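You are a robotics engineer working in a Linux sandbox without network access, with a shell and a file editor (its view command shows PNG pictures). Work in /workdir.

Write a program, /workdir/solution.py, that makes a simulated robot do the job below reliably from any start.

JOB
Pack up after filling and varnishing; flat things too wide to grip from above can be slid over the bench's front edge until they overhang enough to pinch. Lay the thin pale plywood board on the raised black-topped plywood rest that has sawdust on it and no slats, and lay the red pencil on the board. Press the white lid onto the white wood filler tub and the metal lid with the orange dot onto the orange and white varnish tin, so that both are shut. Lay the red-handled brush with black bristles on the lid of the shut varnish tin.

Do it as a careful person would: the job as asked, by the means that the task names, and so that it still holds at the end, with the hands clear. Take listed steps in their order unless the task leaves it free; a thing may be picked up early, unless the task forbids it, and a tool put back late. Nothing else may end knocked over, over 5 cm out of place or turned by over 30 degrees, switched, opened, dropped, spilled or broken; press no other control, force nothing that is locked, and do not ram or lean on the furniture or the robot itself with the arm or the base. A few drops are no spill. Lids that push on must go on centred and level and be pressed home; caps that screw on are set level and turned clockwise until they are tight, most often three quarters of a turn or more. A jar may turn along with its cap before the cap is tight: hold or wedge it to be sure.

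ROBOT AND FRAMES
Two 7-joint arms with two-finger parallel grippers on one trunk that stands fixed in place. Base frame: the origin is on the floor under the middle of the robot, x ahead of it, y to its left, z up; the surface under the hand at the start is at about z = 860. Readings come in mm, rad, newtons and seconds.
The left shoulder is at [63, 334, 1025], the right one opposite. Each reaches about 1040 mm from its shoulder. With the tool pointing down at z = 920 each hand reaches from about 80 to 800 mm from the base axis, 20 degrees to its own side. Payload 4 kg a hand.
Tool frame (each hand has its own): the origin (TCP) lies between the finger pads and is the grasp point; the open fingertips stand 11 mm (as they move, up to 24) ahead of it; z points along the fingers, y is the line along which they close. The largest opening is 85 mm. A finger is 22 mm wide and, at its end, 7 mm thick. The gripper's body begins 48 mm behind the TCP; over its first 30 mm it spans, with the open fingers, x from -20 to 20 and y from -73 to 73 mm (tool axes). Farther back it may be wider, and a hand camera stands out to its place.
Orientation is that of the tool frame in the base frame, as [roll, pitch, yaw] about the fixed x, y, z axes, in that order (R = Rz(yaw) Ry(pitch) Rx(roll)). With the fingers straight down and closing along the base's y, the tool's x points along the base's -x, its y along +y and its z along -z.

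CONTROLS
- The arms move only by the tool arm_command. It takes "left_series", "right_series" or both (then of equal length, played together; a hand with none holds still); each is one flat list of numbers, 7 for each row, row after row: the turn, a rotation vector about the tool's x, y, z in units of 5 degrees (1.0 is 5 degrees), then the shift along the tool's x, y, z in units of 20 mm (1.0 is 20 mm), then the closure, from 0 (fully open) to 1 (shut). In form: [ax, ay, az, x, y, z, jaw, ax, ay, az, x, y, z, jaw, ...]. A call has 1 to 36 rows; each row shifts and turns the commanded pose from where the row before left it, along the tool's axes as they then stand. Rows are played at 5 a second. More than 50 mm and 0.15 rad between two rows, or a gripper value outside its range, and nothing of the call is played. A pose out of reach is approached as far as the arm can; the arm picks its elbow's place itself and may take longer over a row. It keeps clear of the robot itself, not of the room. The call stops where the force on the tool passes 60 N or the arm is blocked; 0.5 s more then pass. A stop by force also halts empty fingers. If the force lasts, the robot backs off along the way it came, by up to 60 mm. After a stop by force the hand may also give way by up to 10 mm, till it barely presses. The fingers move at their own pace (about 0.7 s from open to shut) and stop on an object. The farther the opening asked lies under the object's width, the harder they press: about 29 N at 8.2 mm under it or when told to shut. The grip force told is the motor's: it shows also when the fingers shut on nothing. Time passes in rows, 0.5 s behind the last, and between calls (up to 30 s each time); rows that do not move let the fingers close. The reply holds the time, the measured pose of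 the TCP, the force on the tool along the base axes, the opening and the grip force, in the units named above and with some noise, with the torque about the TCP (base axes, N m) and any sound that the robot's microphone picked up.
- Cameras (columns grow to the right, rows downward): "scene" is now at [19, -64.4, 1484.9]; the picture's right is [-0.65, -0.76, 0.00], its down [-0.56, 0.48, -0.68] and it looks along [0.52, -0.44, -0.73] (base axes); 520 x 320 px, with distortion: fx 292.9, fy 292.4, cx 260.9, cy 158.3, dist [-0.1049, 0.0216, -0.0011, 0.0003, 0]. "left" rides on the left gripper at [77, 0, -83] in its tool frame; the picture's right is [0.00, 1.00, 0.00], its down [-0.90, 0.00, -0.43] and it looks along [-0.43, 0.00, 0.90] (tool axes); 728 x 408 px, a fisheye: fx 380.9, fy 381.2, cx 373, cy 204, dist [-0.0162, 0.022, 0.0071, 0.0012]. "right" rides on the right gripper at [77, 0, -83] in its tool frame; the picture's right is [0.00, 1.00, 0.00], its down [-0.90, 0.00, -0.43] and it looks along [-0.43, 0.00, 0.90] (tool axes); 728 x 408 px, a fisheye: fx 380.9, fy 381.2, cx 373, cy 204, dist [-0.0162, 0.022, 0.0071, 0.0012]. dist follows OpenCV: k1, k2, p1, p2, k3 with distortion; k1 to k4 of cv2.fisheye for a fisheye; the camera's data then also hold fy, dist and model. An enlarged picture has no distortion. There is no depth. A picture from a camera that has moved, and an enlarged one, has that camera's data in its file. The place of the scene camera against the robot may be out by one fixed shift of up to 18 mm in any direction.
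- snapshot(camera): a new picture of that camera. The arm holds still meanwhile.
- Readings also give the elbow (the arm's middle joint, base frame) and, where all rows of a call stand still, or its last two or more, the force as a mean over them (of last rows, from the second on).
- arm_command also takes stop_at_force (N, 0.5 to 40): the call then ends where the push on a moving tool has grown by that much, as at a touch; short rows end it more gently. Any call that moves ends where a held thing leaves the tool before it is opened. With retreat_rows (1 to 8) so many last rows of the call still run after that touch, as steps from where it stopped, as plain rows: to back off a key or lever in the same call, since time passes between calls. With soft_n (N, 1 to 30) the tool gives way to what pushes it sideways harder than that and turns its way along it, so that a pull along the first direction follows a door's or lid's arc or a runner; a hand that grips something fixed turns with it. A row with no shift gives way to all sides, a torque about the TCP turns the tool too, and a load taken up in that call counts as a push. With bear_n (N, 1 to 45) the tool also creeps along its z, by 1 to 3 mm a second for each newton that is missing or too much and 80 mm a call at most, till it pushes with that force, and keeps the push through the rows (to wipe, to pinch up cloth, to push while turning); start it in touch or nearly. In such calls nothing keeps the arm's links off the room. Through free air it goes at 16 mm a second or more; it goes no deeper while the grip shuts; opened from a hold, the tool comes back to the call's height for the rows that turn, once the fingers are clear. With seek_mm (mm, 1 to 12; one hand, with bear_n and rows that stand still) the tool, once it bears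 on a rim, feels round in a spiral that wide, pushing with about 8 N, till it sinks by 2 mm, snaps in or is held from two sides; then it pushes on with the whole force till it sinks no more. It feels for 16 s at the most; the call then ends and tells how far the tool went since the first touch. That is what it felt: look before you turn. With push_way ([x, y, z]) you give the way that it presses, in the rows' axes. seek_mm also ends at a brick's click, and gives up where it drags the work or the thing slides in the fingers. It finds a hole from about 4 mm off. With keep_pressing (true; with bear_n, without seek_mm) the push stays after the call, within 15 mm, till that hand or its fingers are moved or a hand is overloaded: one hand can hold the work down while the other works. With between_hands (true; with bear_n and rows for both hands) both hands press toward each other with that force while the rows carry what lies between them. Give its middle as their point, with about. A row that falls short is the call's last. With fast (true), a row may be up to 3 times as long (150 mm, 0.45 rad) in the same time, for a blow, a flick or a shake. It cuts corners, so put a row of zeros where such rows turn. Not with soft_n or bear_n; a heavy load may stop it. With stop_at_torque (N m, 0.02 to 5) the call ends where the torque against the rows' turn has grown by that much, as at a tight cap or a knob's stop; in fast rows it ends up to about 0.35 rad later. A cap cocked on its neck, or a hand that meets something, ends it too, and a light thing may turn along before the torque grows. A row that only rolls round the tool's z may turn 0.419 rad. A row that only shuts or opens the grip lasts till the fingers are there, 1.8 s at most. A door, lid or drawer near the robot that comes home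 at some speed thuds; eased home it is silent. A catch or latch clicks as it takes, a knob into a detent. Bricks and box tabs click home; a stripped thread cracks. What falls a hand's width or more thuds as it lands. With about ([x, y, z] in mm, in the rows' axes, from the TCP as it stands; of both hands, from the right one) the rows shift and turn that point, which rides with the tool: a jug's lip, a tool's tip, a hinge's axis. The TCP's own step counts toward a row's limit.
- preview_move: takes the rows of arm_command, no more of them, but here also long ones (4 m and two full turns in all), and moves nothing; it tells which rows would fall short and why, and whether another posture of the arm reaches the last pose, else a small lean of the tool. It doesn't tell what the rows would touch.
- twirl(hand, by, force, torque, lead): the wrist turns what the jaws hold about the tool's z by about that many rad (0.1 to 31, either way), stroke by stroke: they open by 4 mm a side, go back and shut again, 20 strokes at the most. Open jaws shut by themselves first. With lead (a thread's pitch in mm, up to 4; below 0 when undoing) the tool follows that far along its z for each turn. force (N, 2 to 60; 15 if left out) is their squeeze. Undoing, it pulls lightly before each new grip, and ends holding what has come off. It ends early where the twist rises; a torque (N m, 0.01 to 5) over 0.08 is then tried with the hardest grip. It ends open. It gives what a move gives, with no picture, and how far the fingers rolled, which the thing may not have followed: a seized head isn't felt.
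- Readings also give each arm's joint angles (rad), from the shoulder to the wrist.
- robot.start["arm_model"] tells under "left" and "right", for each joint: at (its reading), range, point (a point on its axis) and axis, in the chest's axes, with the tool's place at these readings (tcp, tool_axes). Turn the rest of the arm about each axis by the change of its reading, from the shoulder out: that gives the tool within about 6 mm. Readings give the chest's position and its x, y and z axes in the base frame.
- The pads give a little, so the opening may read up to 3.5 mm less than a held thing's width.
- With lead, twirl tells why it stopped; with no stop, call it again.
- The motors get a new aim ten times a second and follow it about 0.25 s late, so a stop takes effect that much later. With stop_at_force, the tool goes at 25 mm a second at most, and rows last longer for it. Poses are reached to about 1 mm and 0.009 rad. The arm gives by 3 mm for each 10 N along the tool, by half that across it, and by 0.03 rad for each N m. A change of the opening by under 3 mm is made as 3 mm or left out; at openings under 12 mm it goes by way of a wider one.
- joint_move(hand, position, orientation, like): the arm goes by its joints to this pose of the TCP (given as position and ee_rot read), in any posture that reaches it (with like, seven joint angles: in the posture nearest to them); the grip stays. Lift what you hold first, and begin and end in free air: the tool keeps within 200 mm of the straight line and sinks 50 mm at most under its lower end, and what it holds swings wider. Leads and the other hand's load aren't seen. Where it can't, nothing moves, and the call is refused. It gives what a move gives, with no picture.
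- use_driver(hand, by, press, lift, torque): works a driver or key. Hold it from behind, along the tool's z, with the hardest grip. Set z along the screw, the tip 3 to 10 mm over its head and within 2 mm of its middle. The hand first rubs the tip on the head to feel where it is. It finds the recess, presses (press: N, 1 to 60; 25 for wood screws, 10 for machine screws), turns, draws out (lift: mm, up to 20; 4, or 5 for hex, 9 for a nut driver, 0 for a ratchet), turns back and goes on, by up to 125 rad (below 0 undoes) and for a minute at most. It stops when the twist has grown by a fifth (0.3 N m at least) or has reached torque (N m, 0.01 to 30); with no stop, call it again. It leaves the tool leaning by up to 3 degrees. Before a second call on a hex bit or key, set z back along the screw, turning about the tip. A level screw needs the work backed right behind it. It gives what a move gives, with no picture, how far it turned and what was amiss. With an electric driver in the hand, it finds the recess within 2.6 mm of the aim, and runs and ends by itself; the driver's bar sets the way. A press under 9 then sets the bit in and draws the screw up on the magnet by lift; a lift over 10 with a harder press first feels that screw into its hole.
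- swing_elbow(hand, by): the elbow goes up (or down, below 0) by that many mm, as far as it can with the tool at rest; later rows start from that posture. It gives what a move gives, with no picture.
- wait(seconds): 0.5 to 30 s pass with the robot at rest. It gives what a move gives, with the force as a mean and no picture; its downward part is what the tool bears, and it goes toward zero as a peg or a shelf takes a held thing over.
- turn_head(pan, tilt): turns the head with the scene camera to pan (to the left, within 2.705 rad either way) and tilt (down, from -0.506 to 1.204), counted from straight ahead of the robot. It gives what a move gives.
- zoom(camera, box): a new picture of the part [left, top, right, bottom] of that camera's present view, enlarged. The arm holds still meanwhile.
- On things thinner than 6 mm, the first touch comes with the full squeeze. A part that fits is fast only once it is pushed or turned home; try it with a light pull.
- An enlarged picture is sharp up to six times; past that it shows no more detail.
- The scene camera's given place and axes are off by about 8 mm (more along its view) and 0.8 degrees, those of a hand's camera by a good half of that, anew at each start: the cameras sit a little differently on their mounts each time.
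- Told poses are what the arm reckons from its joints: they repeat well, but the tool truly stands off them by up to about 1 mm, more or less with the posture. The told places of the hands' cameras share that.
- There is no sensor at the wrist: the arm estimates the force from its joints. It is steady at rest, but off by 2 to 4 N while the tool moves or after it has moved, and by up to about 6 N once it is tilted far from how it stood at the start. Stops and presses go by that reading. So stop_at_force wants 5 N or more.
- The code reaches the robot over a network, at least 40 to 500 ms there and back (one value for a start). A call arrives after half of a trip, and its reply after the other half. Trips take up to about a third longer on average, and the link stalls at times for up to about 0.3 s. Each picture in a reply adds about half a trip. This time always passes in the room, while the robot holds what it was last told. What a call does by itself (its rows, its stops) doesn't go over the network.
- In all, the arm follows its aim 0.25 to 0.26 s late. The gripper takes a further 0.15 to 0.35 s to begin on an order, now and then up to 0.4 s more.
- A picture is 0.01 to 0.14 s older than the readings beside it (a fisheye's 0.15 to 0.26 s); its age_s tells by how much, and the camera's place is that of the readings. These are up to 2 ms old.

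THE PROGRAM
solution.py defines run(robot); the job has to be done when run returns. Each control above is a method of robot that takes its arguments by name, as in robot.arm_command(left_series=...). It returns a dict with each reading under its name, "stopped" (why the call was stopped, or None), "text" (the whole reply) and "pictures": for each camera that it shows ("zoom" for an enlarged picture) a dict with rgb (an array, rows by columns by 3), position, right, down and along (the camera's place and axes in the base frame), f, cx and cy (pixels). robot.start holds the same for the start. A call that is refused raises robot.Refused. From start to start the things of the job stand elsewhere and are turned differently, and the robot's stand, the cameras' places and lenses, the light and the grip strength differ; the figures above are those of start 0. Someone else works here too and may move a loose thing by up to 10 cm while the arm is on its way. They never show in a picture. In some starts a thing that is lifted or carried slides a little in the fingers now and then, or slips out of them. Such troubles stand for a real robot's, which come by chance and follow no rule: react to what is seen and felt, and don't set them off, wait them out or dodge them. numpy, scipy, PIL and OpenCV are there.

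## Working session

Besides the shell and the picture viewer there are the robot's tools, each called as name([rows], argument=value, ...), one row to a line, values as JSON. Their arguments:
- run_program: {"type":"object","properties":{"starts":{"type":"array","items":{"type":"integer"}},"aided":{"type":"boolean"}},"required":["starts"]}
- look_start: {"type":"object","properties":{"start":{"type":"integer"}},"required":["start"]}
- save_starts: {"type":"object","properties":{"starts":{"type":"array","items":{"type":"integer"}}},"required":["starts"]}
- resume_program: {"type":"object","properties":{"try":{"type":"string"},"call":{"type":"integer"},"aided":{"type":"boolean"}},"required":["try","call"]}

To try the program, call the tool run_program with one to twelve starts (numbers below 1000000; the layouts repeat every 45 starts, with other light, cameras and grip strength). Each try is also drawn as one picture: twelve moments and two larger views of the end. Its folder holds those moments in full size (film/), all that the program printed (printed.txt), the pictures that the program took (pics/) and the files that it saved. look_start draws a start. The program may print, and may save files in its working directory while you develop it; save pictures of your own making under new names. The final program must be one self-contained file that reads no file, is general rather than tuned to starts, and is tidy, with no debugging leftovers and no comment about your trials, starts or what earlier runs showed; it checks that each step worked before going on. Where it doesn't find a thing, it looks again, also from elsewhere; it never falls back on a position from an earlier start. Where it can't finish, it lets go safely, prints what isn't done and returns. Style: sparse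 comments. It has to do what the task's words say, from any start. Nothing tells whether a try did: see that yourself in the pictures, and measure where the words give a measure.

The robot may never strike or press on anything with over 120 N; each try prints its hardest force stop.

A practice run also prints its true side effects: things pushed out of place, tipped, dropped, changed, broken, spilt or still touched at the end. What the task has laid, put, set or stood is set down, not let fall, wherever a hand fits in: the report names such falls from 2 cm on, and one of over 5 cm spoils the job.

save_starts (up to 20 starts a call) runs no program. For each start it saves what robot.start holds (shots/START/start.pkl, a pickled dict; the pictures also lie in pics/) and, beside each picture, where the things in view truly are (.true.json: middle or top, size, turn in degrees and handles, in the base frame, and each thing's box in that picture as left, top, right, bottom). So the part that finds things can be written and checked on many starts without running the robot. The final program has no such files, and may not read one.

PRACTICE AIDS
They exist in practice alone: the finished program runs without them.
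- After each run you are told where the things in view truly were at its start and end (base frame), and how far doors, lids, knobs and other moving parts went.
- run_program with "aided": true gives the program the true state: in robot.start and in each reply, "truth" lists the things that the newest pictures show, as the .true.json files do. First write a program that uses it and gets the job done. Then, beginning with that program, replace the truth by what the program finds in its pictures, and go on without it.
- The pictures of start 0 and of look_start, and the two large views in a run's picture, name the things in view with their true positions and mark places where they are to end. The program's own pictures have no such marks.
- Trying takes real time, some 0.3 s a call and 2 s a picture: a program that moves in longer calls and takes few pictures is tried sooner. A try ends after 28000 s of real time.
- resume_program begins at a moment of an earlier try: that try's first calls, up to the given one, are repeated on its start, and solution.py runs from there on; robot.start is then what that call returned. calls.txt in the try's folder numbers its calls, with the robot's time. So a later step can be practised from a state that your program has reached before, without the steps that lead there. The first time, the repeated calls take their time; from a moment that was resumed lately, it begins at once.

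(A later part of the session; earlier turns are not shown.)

```bash
cd /workdir; md5sum solution.py dev/solution_030.py; wc -l solution.py src/*.py; cat src/d_see.py
```

```text
081bed3345b03a16c83cc2dd1b32c45d  solution.py
081bed3345b03a16c83cc2dd1b32c45d  dev/solution_030.py
  1696 solution.py
   143 src/a_kin.py
   173 src/b_world.py
   276 src/c_rig.py
   271 src/d_see.py
   268 src/e_look.py
   565 src/f_job.py
  3392 total


CAMERA = np.array([77., 0., -83.])
MOUNT_PLAY = np.array([3., 3., 6., 0.006, 0.006, 0.006])
EDGING = 3.5


def ramp(x, zero, one):
    return np.clip((x - zero) / (one - zero), 0, 1)


class Picture:
    """A picture with its camera's geometry."""

    def __init__(self, data, error, scale=1.):
        self.rgb = cv2.resize(np.asarray(data['rgb'], np.uint8), None, fx=scale, fy=scale, interpolation=cv2.INTER_AREA)
        self.size, self.model, self.dist = np.array(self.rgb.shape[1::-1]), data.get('model'), np.array(data.get('dist', [0.] * 5))
        self.focal = np.array([data['f'], data.get('fy', data['f'])]) * scale
        self.centre = np.array([data['cx'], data['cy']]) * scale - 0.5
        self.told = np.array(data['position'], float), np.array([data[key] for key in ('right', 'down', 'along')], float).T
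        self.open = np.ones(self.rgb.shape[:2], np.uint8)
        self.correct(error)

    def correct(self, error):
        """Allows for the camera's error on its mount: a shift and a turn in its own axes."""
        self.position = self.told[0] + self.told[1] @ error[:3]
        self.axes = self.told[1] @ spin(unit(error[3:]), norm(error[3:]))

    def pixels(self, points):
        d = (points - self.position) @ self.axes
        if self.model == 'fisheye':
            angle = np.arctan2(norm(d[..., :2]), d[..., 2])
            xy = unit(d[..., :2]) * (angle * np.polyval([*self.dist[::-1], 1], angle ** 2))[..., None]
        else:
            xy = np.clip(d[..., :2] / np.maximum(d[..., 2:], 1e-3), -4, 4)
            r2, tilt = norm(xy)[..., None] ** 2, self.dist[[3, 2]]
            xy = xy * (np.polyval([*self.dist[[4, 1, 0]], 1], r2) + 2 * (xy @ tilt)[..., None]) + tilt * r2
        return xy * self.focal + self.centre

    def sights(self, pixels):
        """The pixels' lines of sight in the camera's axes."""
        undo = cv2.fisheye.undistortPoints if self.model == 'fisheye' else cv2.undistortPoints
        return unit(at(undo(((pixels - self.centre) / self.focal)[:, None], IDENTITY, self.dist)[:, 0], 1.))

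    def ground(self, sights, z):
        """Where lines of sight come down to a height."""
        rays = sights @ self.axes.T
        return self.position[:2] + rays[..., :2] * ((z - self.position[2]) / np.minimum(rays[..., 2], -0.01))[..., None]

    def sample(self, layer, pixels):
        flat = np.float32(pixels).reshape(-1, pixels.shape[-2], 2)
        return cv2.remap(layer, flat, None, cv2.INTER_LINEAR).reshape(pixels.shape[:-1] + layer.shape[2:])

    def faces(self, points):
        return unit(points - self.position) @ self.axes[:, 2] > 0.25

    def cover(self, mask, points):
        """Blanks out as much of a convex body, given by its corners, as lies in front of the camera."""
        ahead = self.faces(points)
        if ahead.any():
            points = np.vstack([points, np.linspace(points[ahead][:, None], points[~ahead], 30).reshape(-1, 3)])
            cv2.fillConvexPoly(mask, cv2.convexHull(np.int32(self.pixels(points[self.faces(points)]))), 0)

    def cover_balls(self, centres, radii):
        for centre, radius in zip(centres, radii):
            across = np.linalg.svd((centre - self.position)[None])[2][1:]
            self.cover(self.open, centre + radius * heading(np.arange(12) * np.pi / 6) @ across)

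    def clear_at(self, z, solids):
        """Where the view is free down to this height."""
        mask = self.open.copy()
        for solid in solids:
            if solid.top > z + 3:
                self.cover(mask, np.vstack([at(solid.outline(), max(z, solid.base)), at(solid.outline(), solid.top)]))
        return mask

    def colours(self):
        hue, strength, light = cv2.split(cv2.cvtColor(cv2.GaussianBlur(np.float32(self.rgb) / 255, (0, 0), 0.6), cv2.COLOR_RGB2HSV))
        hue, glare = (hue + 180) % 360 - 180, ramp(light, 0.92, 0.98) * ramp(strength, 0.4, 0.3)
        return {'red': ramp(np.abs(hue), 21, 13) * ramp(strength, 0.24, 0.42) * ramp(light, 0.2, 0.3),
                'orange': ramp(np.abs(hue - 36), 24, 16) * ramp(strength, 0.3, 0.45) * ramp(light, 0.2, 0.35),
                'wood': np.maximum(ramp(np.abs(hue - 40), 30, 22) * ramp(strength, 0.04, 0.11) * ramp(light, 0.4, 0.55), glare),
                'olive': ramp(np.abs(hue - 45), 28, 18) * ramp(strength, 0.12, 0.2) * ramp(strength, 0.65, 0.5),
                'white': ramp(strength, 0.26, 0.16) * ramp(light, 0.32, 0.5),
                'grey': ramp(strength, 0.36, 0.24) * ramp(light, 0.75, 0.6),
                'dark': ramp(light, 0.62, 0.48)}

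    def edges(self):
        """At three scales: how clearly an edge runs which way (as a doubled angle), and how near its crest is."""
        fields, image = [], np.float32(self.rgb)
        for blur in (0.8, 1.6, 3.2):
            dy, dx = np.gradient(cv2.GaussianBlur(image, (0, 0), blur * 0.8), axis=(0, 1))
            tensor = np.dstack([(dx * dx - dy * dy).mean(2), (2 * dx * dy).mean(2), (dx * dx + dy * dy).mean(2)])
            slope, smooth = np.sqrt(tensor[..., 2]), cv2.GaussianBlur(tensor, (0, 0), blur)
            crest = slope / (cv2.dilate(slope, np.ones((int(4 * blur) * 2 + 1,) * 2)) + 1.5 / blur)
            fields.append(np.dstack([smooth[..., :2] / (smooth[..., 2:] + (1.2 / blur) ** 2), crest]))
        return fields


def ring(radius, far, near, count=32):
    """Edge points: x, y, the outward bearing, and the height at which the edge shows on the far and on the near side."""
    return [(*radius * heading(a), a, far, near) for a in (np.arange(count) + 0.5) * 2 * np.pi / count]


def traced(corners, far, near, spacing):
    """Edge points along a line that runs clockwise round a thing."""
    corners = np.array(corners, float)
    return [(x, y, bearing(perp(b - a)), far, near) for a, b in zip(corners, corners[1:])
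            for x, y in np.linspace(a, b, 2 * max(1, round(norm(b - a) / spacing)) + 1)[1::2]]


def mirrored(*side):
    return [(x, y * s, outward * s, far, near) for x, y, outward, far, near in traced(*side) for s in (1, -1)]


def spots(xs, ys, z):
    return [(x, y, z) for x in xs for y in ys]


def rounds(radii, z):
    return [(x, y, z) for radius in radii for x, y, *_ in ring(radius, z, z, 8)]


UNSEEN = -1.
EDGES = {
    'board': mirrored([(-135, 0), (-135, 70), (135, 70), (135, 0)], 9, 0, 16) + mirrored([(-135, 0), (-135, 70), (135, 70), (135, 0)], UNSEEN, 9, 32),
    'pencil': mirrored([(-70, 3.8), (70, 3.8)], 4, 4, 12),
    'brush': mirrored([(-88, 0), (-84, 9), (-62, 12), (-32, 9), (-18, 10.5), (2, 17.5), (14, 19.5), (88, 20), (88, 0)], 10, 4, 10),
    'tub': ring(39.3, 113, 113) + ring(32.5, UNSEEN, 0, 20),
    'tin': ring(52.5, 117, 117) + ring(47, 117, 117, 16) + ring(52, UNSEEN, 0, 20) + ring(52.5, UNSEEN, 111, 14),
    'white lid': ring(42.7, 9, 0, 40),
    'metal lid': ring(49.5, 3, 1) + ring(42.5, 3, 3, 12) + ring(16, 3, 3, 16),
    'sawdust rest': traced(RESTS['sawdust rest'], 110, 110, 20),
    'slat rest': traced(((-60, -135), *RESTS['slat rest'][1:4], (-150, 117)), 110, 110, 12),
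}
# The radius of a pot's wall at its foot and at its rim.
WALLS = {'tub': (34., 39.7), 'tin': (53., 53.)}
# A colour, whether it has to show, how much that counts, and where.
PATCHES = {
    'board': [('wood', True, 1., spots((-115, -60, 0, 60, 115), (-52, 0, 52), 9))],
    'pencil': [('red', True, 1., spots(np.linspace(-66, 66, 23), [0], 4)), ('red', False, 1., spots((-50, -25, 0, 25, 50), (-11, 11), 4)),
               ('red', False, 0.3, spots((-77, -73, 73, 77), [0], 4))],
    'brush': [('red', True, 1., spots((-70, -55, -40, -25, -10, 7), (-5, 5), 10)), ('dark', True, 0.9, spots((51, 65, 80), (-12, 0, 12), 10))],
    'tub': [('white', True, 0.6, rounds([37], 113)), ('olive', True, 0.6, rounds([10], 75))],
    'tin': [('orange', True, 0.7, rounds([28], 95))],
    'white lid': [('white', True, 1., rounds([8], 9)), ('white', True, 0.8, rounds([22, 33], 9))],
    'metal lid': [('orange', True, 0.3, rounds([8], 3)), ('orange', False, 0.5, rounds([28], 3))],
    'sawdust rest': [('grey', True, 0.9, spots((-170, -130, 90, 150), (-50, 0, 50), 110) + spots((-70, 0, 50), (-100, -65), 110)),
                     ('dark', False, 0.5, spots((-25, 5), (20, 50), 110))],
    'slat rest': [('grey', True, 0.9, spots((-205, -185), (-40, 20, 80), 110)), ('wood', True, 0.6, spots((-110, -80), (-50, -10, 30), 170))],
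}


def match(picture, mask, thing, poses, scale, sharp=False):
    """For each pose (x, y, yaw): how well the picture shows the thing there, and what share of its edges is in view."""
    edges, xy = np.array(EDGES[thing.kind]), poses[:, None, :2]
    to_camera, above = picture.position[:2] - xy, picture.position[2] - thing.base
    yaw = poses[:, 2:] if thing.long else bearing(to_camera)
    axes = heading(yaw + [0, np.pi / 2])

    def placed(local):
        return at(xy + local[:, :2] @ axes, thing.base + local[:, 2])

    points, outward = placed(edges), heading(yaw + edges[:, 2])
    heights = np.where(((picture.position - points)[..., :2] * outward).sum(2) > 0.08 * above, edges[:, 4], edges[:, 3])
    points, along, shown = at(points, thing.base + heights), at(perp(outward), 0.), heights != UNSEEN
    if thing.kind in WALLS:
        side = np.arccos(min(1, thing.radius / norm(to_camera).mean()))
        wall = placed(np.array([(*np.interp(t, [0, 1], WALLS[thing.kind]) * heading(s), t * thing.height)
                                for t in np.linspace(0.1, 0.85, 7) for s in (side, -side)]))
        points, along = np.hstack([points, wall]), np.hstack([along, 0 * wall + EZ])
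        shown = np.hstack([shown, np.repeat(norm(to_camera) > thing.radius + 0.15 * above, 14, 1)])
    pixels = picture.pixels(points)
    found, clear = picture.sample(picture.edges[scale], pixels), picture.sample(mask, pixels) * shown
    fit = -(found[..., :2] * heading(2 * bearing(picture.pixels(points + along) - pixels))).sum(2)
    score = (np.maximum(fit, 0) ** 2 * found[..., 2] ** sharp * clear).sum(1) / (clear.sum(1) + 3)
    for colour, wanted, weight, where in PATCHES[thing.kind]:
        pixels = picture.pixels(placed(np.array(where)))
        seen = picture.sample(mask, pixels) * (norm(to_camera) * (thing.height - where[0][2]) < 25 * (above - thing.height))
        wrong = np.abs(picture.sample(picture.colours[colour], pixels) - wanted)
        score *= 1 - weight * (wrong * seen).sum(1) / (seen.sum(1) + 0.1)
    return score, clear.sum(1) / shown.sum(1)


def pose_grid(places, yaws):
    return np.column_stack([np.repeat(places, len(yaws), 0), np.tile(yaws, len(places))])


def locate(picture, mask, guess, reach, swing=np.pi, allowed=None):
    """The best place for a thing within reach of a guess, at the guess's height, with its score and its share in view."""
    def best_of(poses, step):
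        scale = int(np.clip(np.log2(step * picture.focal[0] / norm(guess.middle - picture.position)), 0, 2))
        chunks = [match(picture, mask, guess, poses[k:k + 4000], scale, step < 3) for k in range(0, len(poses), 4000)]
        score, share = np.hstack(chunks)
        return score * ramp(share, 0.15, 0.45)

    size = guess.long + guess.radius
    step = 6. if guess.wide else 4.
    places = np.stack(np.meshgrid(*[step * np.arange(-(reach // step), reach // step + 1)] * 2), -1).reshape(-1, 2)
    places = guess.xy + places[norm(places) <= reach]
    if allowed:
        places = places[allowed(places)]
    if guess.long and swing > 1:
        pixels = picture.pixels(at(places, guess.middle[2]))[:, None]
        tinted = picture.sample(picture.colours[PATCHES[guess.kind][0][0]], pixels)[:, 0] > 0.4
        places = places[tinted | (norm(places - guess.xy) < 12)]
    if len(places) == 0:
        return 0., 0., guess
    swing = min(swing, np.pi if guess.kind == 'brush' else np.pi / 2) * (guess.long > 0)
    poses = pose_grid(places, guess.yaw + np.linspace(-swing, swing, 2 * int(swing * size / step / 1.5) + 1))
    scores, results = best_of(poses, step), []
    for _ in range(3 if reach > 20 else 1):
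        pose = poses[scores.argmax()]
        scores[norm(poses[:, :2] - pose[:2]) < 10] = 0
        for fine in step / 2 ** np.arange(1, 5):
            near = np.arange(-2, 3) * fine
            tried = pose + pose_grid(np.array(spots(near, near, 0))[:, :2], near / size if guess.long else [0])
            pose = tried[best_of(tried, fine).argmax()]
        scale = int(picture.focal[0] > 1.3 * norm(guess.middle - picture.position))
        score, share = np.ravel(match(picture, mask, guess, pose[None], scale))
        results.append((score * ramp(share, 0.15, 0.45), share, guess.moved(pose[:2], pose[2])))
    return max(results, key=lambda result: result[0])


def front_edge(pictures, guess, swing, reach):
    """The line near the guess where the light bench top meets its dark edging, and over what length it shows."""
    u, v = np.meshgrid(np.arange(-700, 701, 10.), np.arange(-reach - 700 * swing, reach + 700 * swing))
    drop, seen = 0., 0.
    for picture in pictures:
        pixels = picture.pixels(at(guess.xy(u, v), BENCH_Z))
        light = picture.sample(np.float32(picture.rgb).mean(2), pixels)
        inside, clear = ndimage.maximum_filter1d(light, 15, 0), picture.sample(cv2.erode(picture.open, None, borderValue=0, iterations=4), pixels)
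        drop += ndimage.gaussian_filter1d(light, 1.5, 0, order=1) / (inside + 1) * ramp(inside, 70, 130) * clear
        seen += clear
    drop, slopes = np.sqrt(ramp(drop / np.maximum(seen, 1), 0.005, 0.15)), np.arange(-swing, swing, max(swing / 200, 0.001))
    rows = np.arange(2 * reach)[:, None] + 700 * swing
    lengths = np.array([10 * ndimage.map_coordinates(drop, np.broadcast_arrays(rows + slope * u[0], range(u.shape[1])), order=1).sum(1)
                        for slope in slopes])
    best, row = np.unravel_index(lengths.argmax(), lengths.shape)
    turn = np.arctan(slopes[best])
    return lengths.max(), Edge(guess.yaw + turn, (guess.offset + row - reach) * np.cos(turn) - EDGING)


def mount_error(pictures, misses, play=1.):
    """The error of a camera on its mount that makes the misses, a list of arrays of offsets, smallest."""
    def weighted(error, limit):
        for picture in pictures:
            picture.correct(error)
        return np.concatenate([(5 * d.T / np.sqrt((1 + (norm(d) / limit) ** 2) * (len(d) + 20))).ravel() for d in misses()]
                              + [error / MOUNT_PLAY / play])

    error = np.zeros(6)
    for limit in (15., 5., 2.):
        error = least_squares(weighted, error, x_scale=MOUNT_PLAY, args=[limit * play]).x
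    weighted(error, 1.)
    return error


def self_calibrate(pictures):
    """The error of a hand's camera under which its lines of sight to the same details meet on the bench or the rests."""
    sift, matcher, found, pairs = cv2.SIFT_create(1500, contrastThreshold=0.015), cv2.BFMatcher(), [], []
    for picture in pictures:
        marks, codes = sift.detectAndCompute(cv2.cvtColor(picture.rgb, cv2.COLOR_RGB2GRAY), cv2.erode(picture.open, np.ones((15, 15))))
        if len(marks) > 20:
            found.append((picture, picture.sights(np.array([mark.pt for mark in marks])), codes))
    for (one, sights, codes), (two, other_sights, other_codes) in itertools.combinations(found, 2):
        same = [a for a, b in matcher.knnMatch(codes, other_codes, 2) if a.distance < 0.8 * b.distance]
        pairs.append((one, sights[[m.queryIdx for m in same]], two, other_sights[[m.trainIdx for m in same]]))
    return mount_error(pictures, lambda: [one.ground(a, z) - two.ground(b, z) for one, a, two, b in pairs for z in (BENCH_Z, REST_Z)])
```

```bash
cd /workdir; cat src/e_look.py; cat dev/cast.py; cat dev/build.sh
```

```text
# Scores from which a sighting counts as a hint, as good enough for a glimpse, and for a clear view from above.
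LIKELY, SURE, PLAIN = 0.22, 0.33, 0.42


def apart(one, two, picture):
    """How far apart a picture shows two places of a thing; a pencil may be further off along its length."""
    along, across = two.axes @ (one.xy - two.xy)
    offset = at([along * (0.4 if two.kind == 'pencil' else 1), across] @ two.axes, 0.)
    return norm(np.cross(offset, unit(two.middle - picture.position))) + 0.3 * two.long * abs(one.yaw - two.yaw)


class Lookout:
    """Keeps track of where things are, with the head's and the hands' cameras."""

    def __init__(self, robot):
        self.robot, self.rig, self.hand = robot, Rig(robot), 'right'
        self.things, self.rests, self.unsure, self.snapped = {}, {}, set(KINDS), set()
        self.frames, self.frame_poses = dict(robot.start['pictures']), dict(self.rig.aim)
        self.errors = dict.fromkeys(self.frames, np.zeros(6))
        self.bench = self.edge = self.rest = self.bay = self.span = None
        self.fixtures, self.raised, self.alarms = [], [], []

    def solids(self, *without, bench=True):
        return [self.bench] * bench + self.fixtures + [thing for kind, thing in self.things.items() if kind not in without]

    def begin(self, options):
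        plan = self.rig.begin(options, self.solids())
        self.hand = plan.hand
        return plan

    def clear_hands(self):
        for hand in sorted(HANDS, key=lambda hand: hand != self.hand):
            self.rig.park(hand, self.solids())

    def masked(self, data, camera, scale=1.):
        picture = Picture(data, self.errors[camera], scale)
        for hand in HANDS:
            picture.cover_balls(*self.rig.shape(hand))
        return picture

    def snapshot(self, camera):
        self.frames[camera] = self.robot.snapshot(camera=camera)['pictures'][camera]
        if camera in HANDS:
            self.frame_poses[camera] = self.rig.pose(camera)
        return self.masked(self.frames[camera], camera)

    def close_up(self, camera, solid, margin=0.):
        """An enlarged picture of a solid, which is exposed for that part alone; None if it is out of view."""
        rim = solid.outline() + margin * unit(solid.outline() - solid.xy)
        points, frame = np.vstack([at(rim, max(solid.base, BENCH_Z)), at(rim, solid.top)]), Picture(self.frames[camera], self.errors[camera])
        if camera in HANDS:
            (p, rot), (then, rot_then) = self.rig.pose(camera), self.frame_poses[camera]
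            points = then + (points - p) @ rot @ rot_then.T
        pixels = np.int32(np.clip(frame.pixels(points), 0, frame.size - 1))
        if np.ptp(pixels, axis=0).min() < 16:
            return None
        data = self.robot.zoom(camera=camera, box=[*pixels.min(0).tolist(), *pixels.max(0).tolist()])['pictures']['zoom']
        return self.masked(data, camera, min(1., 1.6 * norm(points.mean(0) - frame.position) / data['f']))

    def face(self, pan):
        self.rig.note(self.robot.turn_head(pan=float(np.clip(pan, -2.7, 2.7)), tilt=0.8))
        return self.snapshot('scene')

    def look_at(self, target, away, slant=0., yaw=None, hands=HANDS):
        """Points a hand's camera at a place, as nearly from this slant and with this yaw as an arm allows."""
        options, solids = [], self.solids()
        for hand, turn, lean, flip in itertools.product(hands, np.arange(-3, 4) * 0.6, (-0.15, 0.05, 0.3, 0.55, 0.8), (1, 0)):
            toward = bearing(target - self.rig.chain[hand].shoulder) + turn
            line = at(np.sin(lean) * heading(toward), -np.cos(lean))
            rot = downward(toward + np.pi * flip, (-lean if flip else lean) - 0.36)
            pose = (target - away * line - rot @ CAMERA, rot)
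            hidden = distance(target - np.outer(np.arange(110, away, 15), line), solids).min() < 15
            cost = abs(lean - slant) + 0.05 * abs(turn) + hidden + 0.4 * (hand != self.hand)
            cost += 0 if yaw is None else 0.6 * abs(wrap(turn + np.pi * flip - yaw))
            options.append(Option(cost + float(tightness(sweep_gap([pose], hand_balls(85.), solids), 15, 40)), hand, [pose], 85.))
        self.begin(options)

    def onlooker(self, thing):
        """A camera with a free view of what the hand holds: the head's, or else the other hand's."""
        rig, hand, frame = self.rig, self.hand, self.masked(self.frames['scene'], 'scene')
        if frame.sample(frame.open, frame.pixels(at(thing.outline(), thing.top))).mean() > 0.55:
            return 'scene'
        other, parking, rig.parking[hand] = HANDS[hand == 'left'], rig.parking[hand], rig.joints(hand)
        with contextlib.suppress(Trouble):
            self.look_at(thing.middle, 380., 0.55, hands=[other])
        rig.parking[hand], self.hand = parking, hand
        return other

    def locate(self, picture, guess, *limits):
        if picture is None or picture.position[2] < guess.top + 30:
            return 0., 0., guess
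        others = [thing for kind, thing in self.things.items() if kind != guess.kind]
        return locate(picture, picture.clear_at(guess.top, self.raised + others), guess, *limits)

    def sight(self, camera, guess, reach, swing):
        """How well a close-up shows a thing near the guess, the share of it that is in view, and where it is."""
        return self.locate(self.close_up(camera, guess, reach + 15), guess, reach, swing)

    def whereabouts(self, thing, reach, limit, cameras=None, swing=0.2):
        """The thing itself unless close-ups show that it has left its place; then its new place, or None."""
        doubts = []
        for camera in cameras or (self.hand, 'scene'):
            picture = self.close_up(camera, thing, reach + 15)
            near, far = self.locate(picture, thing, 0., 0.), self.locate(picture, thing, reach, swing)
            score, _, seen = near if near[0] > 0.8 * far[0] else far
            if score > LIKELY and apart(seen, thing, picture) < limit + 2 * (camera == 'scene'):
                return thing
            if near[1] > 0.5 or score > 0.55:
                doubts.append((score, seen if score > PLAIN else None))
        return max(doubts, key=lambda doubt: doubt[0], default=(0, thing))[1]

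    def has_moved(self, thing, limit=5.):
        """Whether a glimpse misses the thing in its place; where it was twice found again after that, touch has to tell."""
        if sum(norm(thing.middle - place) < 8 for place in self.alarms) > 1 or self.whereabouts(thing, 16., limit) is thing:
            return False
        self.alarms.append(thing.middle)
        self.unsure.add(thing.kind)
        return True

    def views(self, last_seen):
        """Pictures of ever more of the bench, each taken when it is asked for."""
        if last_seen:
            yield self.close_up(self.hand, last_seen, 120.)
        self.clear_hands()
        if last_seen:
            yield self.close_up('scene', last_seen, 140.)
        tiles = [self.edge.block(u - 220, u + 220, v - 180, v + 180, REST_Z)
                 for u in np.linspace(self.span[1], self.edge.u(self.rest.xy), 4) for v in (130, 370)]
        for tile in tiles:
            yield self.close_up('scene', tile)
        for tile in tiles:
            with contextlib.suppress(OutOfReach):
                self.look_at(at(tile.xy, BENCH_Z), 440.)
                yield self.close_up(self.hand, tile)

    def landed(self, thing):
        """The thing on whatever is under it, since it may have been seen last in a hand."""
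        under = [s for s in (self.rest, *self.things.values()) if s is not thing and s.flat_distance(thing.xy) < 0]
        return thing.moved(base=min(thing.base, max([s.top for s in under if s.top < thing.base + 6], default=BENCH_Z)))

    def guesses(self, kind, pictures):
        """Where a thing was last seen, and then where, and how well, pictures show it on anything that it may lie on."""
        if kind in self.things:
            yield 0., self.landed(self.things[kind])
        below = {'pencil': ['board'], 'brush': ['metal lid', 'white lid', 'board']}.get(kind, [])
        supports = [self.things[name] for name in below if name in self.things] + [self.bay] + [self.rest] * (kind not in LID_OF)
        supports += [Block(pot.xy + 130 * SQUARE, pot.top) for pot in self.things.values() if LID_OF.get(pot.kind) == kind]
        for picture in itertools.chain(pictures, self.views(self.things.get(kind))):
            hints = [self.locate(picture, Thing(kind, s.xy, 0., s.top), 600., np.pi, lambda xy: s.flat_distance(xy) < 0) for s in supports]
            yield from ((score, thing) for score, share, thing in sorted(hints, key=lambda hint: -hint[0]) if score > LIKELY and share > 0.5)

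    def measure(self, guess, first, least):
        """The thing near a guess, or None; a new place counts once a look from another slant shows it there too."""
        for k in range(first, first + 3):
            self.look_at(at(guess.xy, guess.top), 330. if guess.wide else 260., 0.3 * (k % 2))
            score, _, seen = self.sight(self.hand, guess, 40., 0.5)
            if score < least:
                break
            if norm(seen.xy - guess.xy) < 14:
                return seen
            guess = seen
        return None

    def find(self, kind, pictures=()):
        """Measures a thing from close by, and searches for it if it is not where it was."""
        lid = self.things.get(LID_OF.get(kind))
        if lid and lid.base > REST_Z - 20 and self.rest.flat_distance(lid.xy) > 0:
            return self.find_under(lid, kind)
        self.unsure.add(kind)
        for k, (hint, guess) in enumerate(self.guesses(kind, pictures)):
            with contextlib.suppress(OutOfReach):
                thing = self.measure(guess, k, np.clip(1.05 - hint, 0.28, PLAIN))
                if thing:
                    return self.remember(thing)
        raise Trouble(f'the {kind} is nowhere to be seen')

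    def find_under(self, lid, kind):
        """A pot is right under its shut lid; under a loose one its place is checked from the side."""
        pot = self.things.get(kind)
        if kind in self.snapped or not pot or pot.flat_distance(lid.xy) > 0:
            pot = Thing(kind, lid.xy)
        if kind not in self.snapped:
            self.look_at(pot.middle, 290., 0.8)
            score, _, seen = max((self.sight(camera, pot, 45., 0.) for camera in (self.hand, 'scene')), key=lambda result: result[0] * result[1])
            if score > SURE and norm(seen.xy - pot.xy) > 5:
                pot = seen
        return self.remember(pot)

    def remember(self, thing):
        self.things[thing.kind] = thing
        self.unsure.discard(thing.kind)
        return thing

    def expect(self, thing):
        self.things[thing.kind] = thing
        self.unsure.add(thing.kind)

    def refresh(self):
        """Measures what was handled or has been moved, upper things before those that they may hide."""
        for kind in KINDS:
            if kind in self.unsure | self.snapped or self.whereabouts(self.things[kind], 16., 8., ['scene']) is not self.things[kind]:
                self.find(kind)

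    def find_bench(self):
        first = self.robot.start['head pan, tilt'][0]
        for pan in (first, 0., 0.9, -0.9, 1.8, -1.8):
            length, self.edge = front_edge([self.face(pan)], Edge(pan, 420.), 0.6, 220)
            if length > 450:
                self.bench = self.edge.block(-2000, 2000, 0, 900, BENCH_Z)
                self.fixtures = [self.edge.block(-2000, 2000, 0, 900, BENCH_Z + 235), self.edge.block(-2000, 2000, 560, 900, 2000)]
                return
        raise Trouble('the bench is nowhere to be seen')

    def map_rests(self, pictures, reach):
        """Finds both rests, and marks off the tools and bottles beside and behind them."""
        edge = self.edge
        for kind in RESTS:
            guess = Thing(kind, self.rests[kind].xy if kind in self.rests else edge.xy(0, 135), edge.yaw - np.pi / 2)
            score, _, seen = max((locate(p, p.open, guess, reach, 0., lambda xy: np.abs(edge.v(xy) - 150) < 50) for p in pictures),
                                 key=lambda result: result[0] * result[1])
            if score < LIKELY and kind not in self.rests:
                raise Trouble(f'the {kind} is nowhere to be seen')
            self.rests[kind] = seen
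        self.rest, other = (Block(rest.xy + RESTS[kind] @ rest.axes, REST_Z) for kind, rest in self.rests.items())
        self.span = left, right = edge.u(self.rest.corners).max(), edge.u(other.corners).min()
        self.bench, self.bay = edge.block(-2000, 2000, 0, 900, BENCH_Z), edge.block(left - 60, right + 200, -10, 545, BENCH_Z)
        self.raised = [self.rest, other, edge.block(right + 80, right + 550, 30, 260, REST_Z + 65)]
        self.fixtures = self.raised + [edge.block(left + u0, left + u1, v0, v1, BENCH_Z + height) for u0, u1, v0, v1, height in CLUTTER]

    def calibrate_hand(self, hand):
        """Looks at the hand's side of the bench in five ways, to learn how its camera sits."""
        u, pictures = self.span[0] + 20 if hand == 'left' else self.span[1] - 125, []
        for aside, away, slant, yaw in ((-180, 460., 0., None), (70, 460., 0., None), (0, 330., 0.4, np.pi), (0, 300., 0., 1.7), (0, 300., 0., -1.7)):
            with contextlib.suppress(OutOfReach):
                self.look_at(at(self.edge.xy(u + aside, 160), BENCH_Z + 30), away, slant, yaw, [hand])
                pictures.append(self.snapshot(hand))
        self.errors[hand] = self_calibrate(pictures)
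        return pictures

    def calibrate_head(self):
        """Sets the head's camera by the things that the hands have measured."""
        frame, pairs = Picture(self.frames['scene'], self.errors['scene']), []
        for thing in self.things.values():
            score, share, seen = self.sight('scene', thing, 55., 0.04)
            if score > SURE and share > 0.5:
                pairs.append(((at(seen.xy, seen.top) - frame.position) @ frame.axes, thing))
        self.errors['scene'] = mount_error([frame], lambda: [frame.ground(sight[None], thing.top) - thing.xy for sight, thing in pairs], 3.)

    def survey(self):
        self.find_bench()
        for hand, side in zip(HANDS, (1.5, -1.5)):
            self.rig.parking[hand] = np.array([self.rig.chain[hand].sign[0] * (self.edge.yaw + side), 0.05, 0, 1.3, 0, 1.7, 0])
        self.clear_hands()
        self.map_rests([self.face(self.edge.yaw + turn) for turn in (0.5, 0., -0.5)], 1000.)
        unexplored = Block(self.bay.corners, REST_Z + 20)
        self.fixtures.append(unexplored)
        pictures = self.calibrate_hand('left') + self.calibrate_hand('right')
        self.edge = front_edge(pictures, self.edge, 0.05, 45)[1]
        self.map_rests(pictures, 70.)
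        self.fixtures.append(unexplored)
        self.face(bearing(self.edge.xy(np.mean(self.span) - 80, 250)))
        for kind in KINDS:
            self.find(kind, sorted(pictures, key=lambda picture: norm(picture.position - at(self.bay.xy, 1500.))))
        self.fixtures.remove(unexplored)
        self.clear_hands()
        self.calibrate_head()
from si import *
import glob,json
def pic(f,error=np.zeros(6),scale=1.):
    d=json.load(open(f[:-3]+'json')); d['rgb']=cv2.imread(f)[:,:,::-1].copy(); return Picture(d,error,scale)
def cast(run,cam,span=(210,744),sl=slice(0,5)):
    o,u,v=common.bench(int(run.split('start')[1])%45); U,V=np.meshgrid(np.linspace(*span,40),np.linspace(-115,265,30)); P=at(o+U[...,None]*u+V[...,None]*v,860.); S=[]
    for f in [f for f in sorted(glob.glob(f'/workdir/runs/{run}/pics/*_{cam}.png')) if '/000_' not in f][sl]:
        p=pic(f); px=p.pixels(P); S.append(p.sample(p.rgb,px)[(p.sample(p.open,px)>0)&p.faces(P)])
    S=np.vstack(S).astype(float); n=len(S); S=S[(S.max(1)<250)&(S.max(1)>90)]
    return np.median(S/S.mean(1,keepdims=True),0),len(S)/n
if __name__=='__main__':
    runs=[d.split('/')[-1] for d in sorted(glob.glob('/workdir/runs/02[3789]_start*')+glob.glob('/workdir/runs/030_start*'))]
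    for cam,kw in (('left',{}),('right',{}),('scene',dict(sl=slice(1,4))),('scene',dict(span=(-300,1200),sl=slice(1,4)))):
        R=[cast(r,cam,**kw) for r in runs]; C=np.array([r[0] for r in R]); rb=C[:,0]/C[:,2]; o=np.argsort(rb)
        print(cam,'median',np.round(np.median(C,0),3).tolist(),'sd',np.round(C.std(0),3).tolist(),'usable %.2f'%min(r[1] for r in R),'R/B',[(runs[i][-3:],round(rb[i],2)) for i in (*o[:2],*o[-3:])])
cd /workdir; cat src/a_kin.py src/b_world.py src/c_rig.py src/d_see.py src/e_look.py src/f_job.py $1 > solution.py
```

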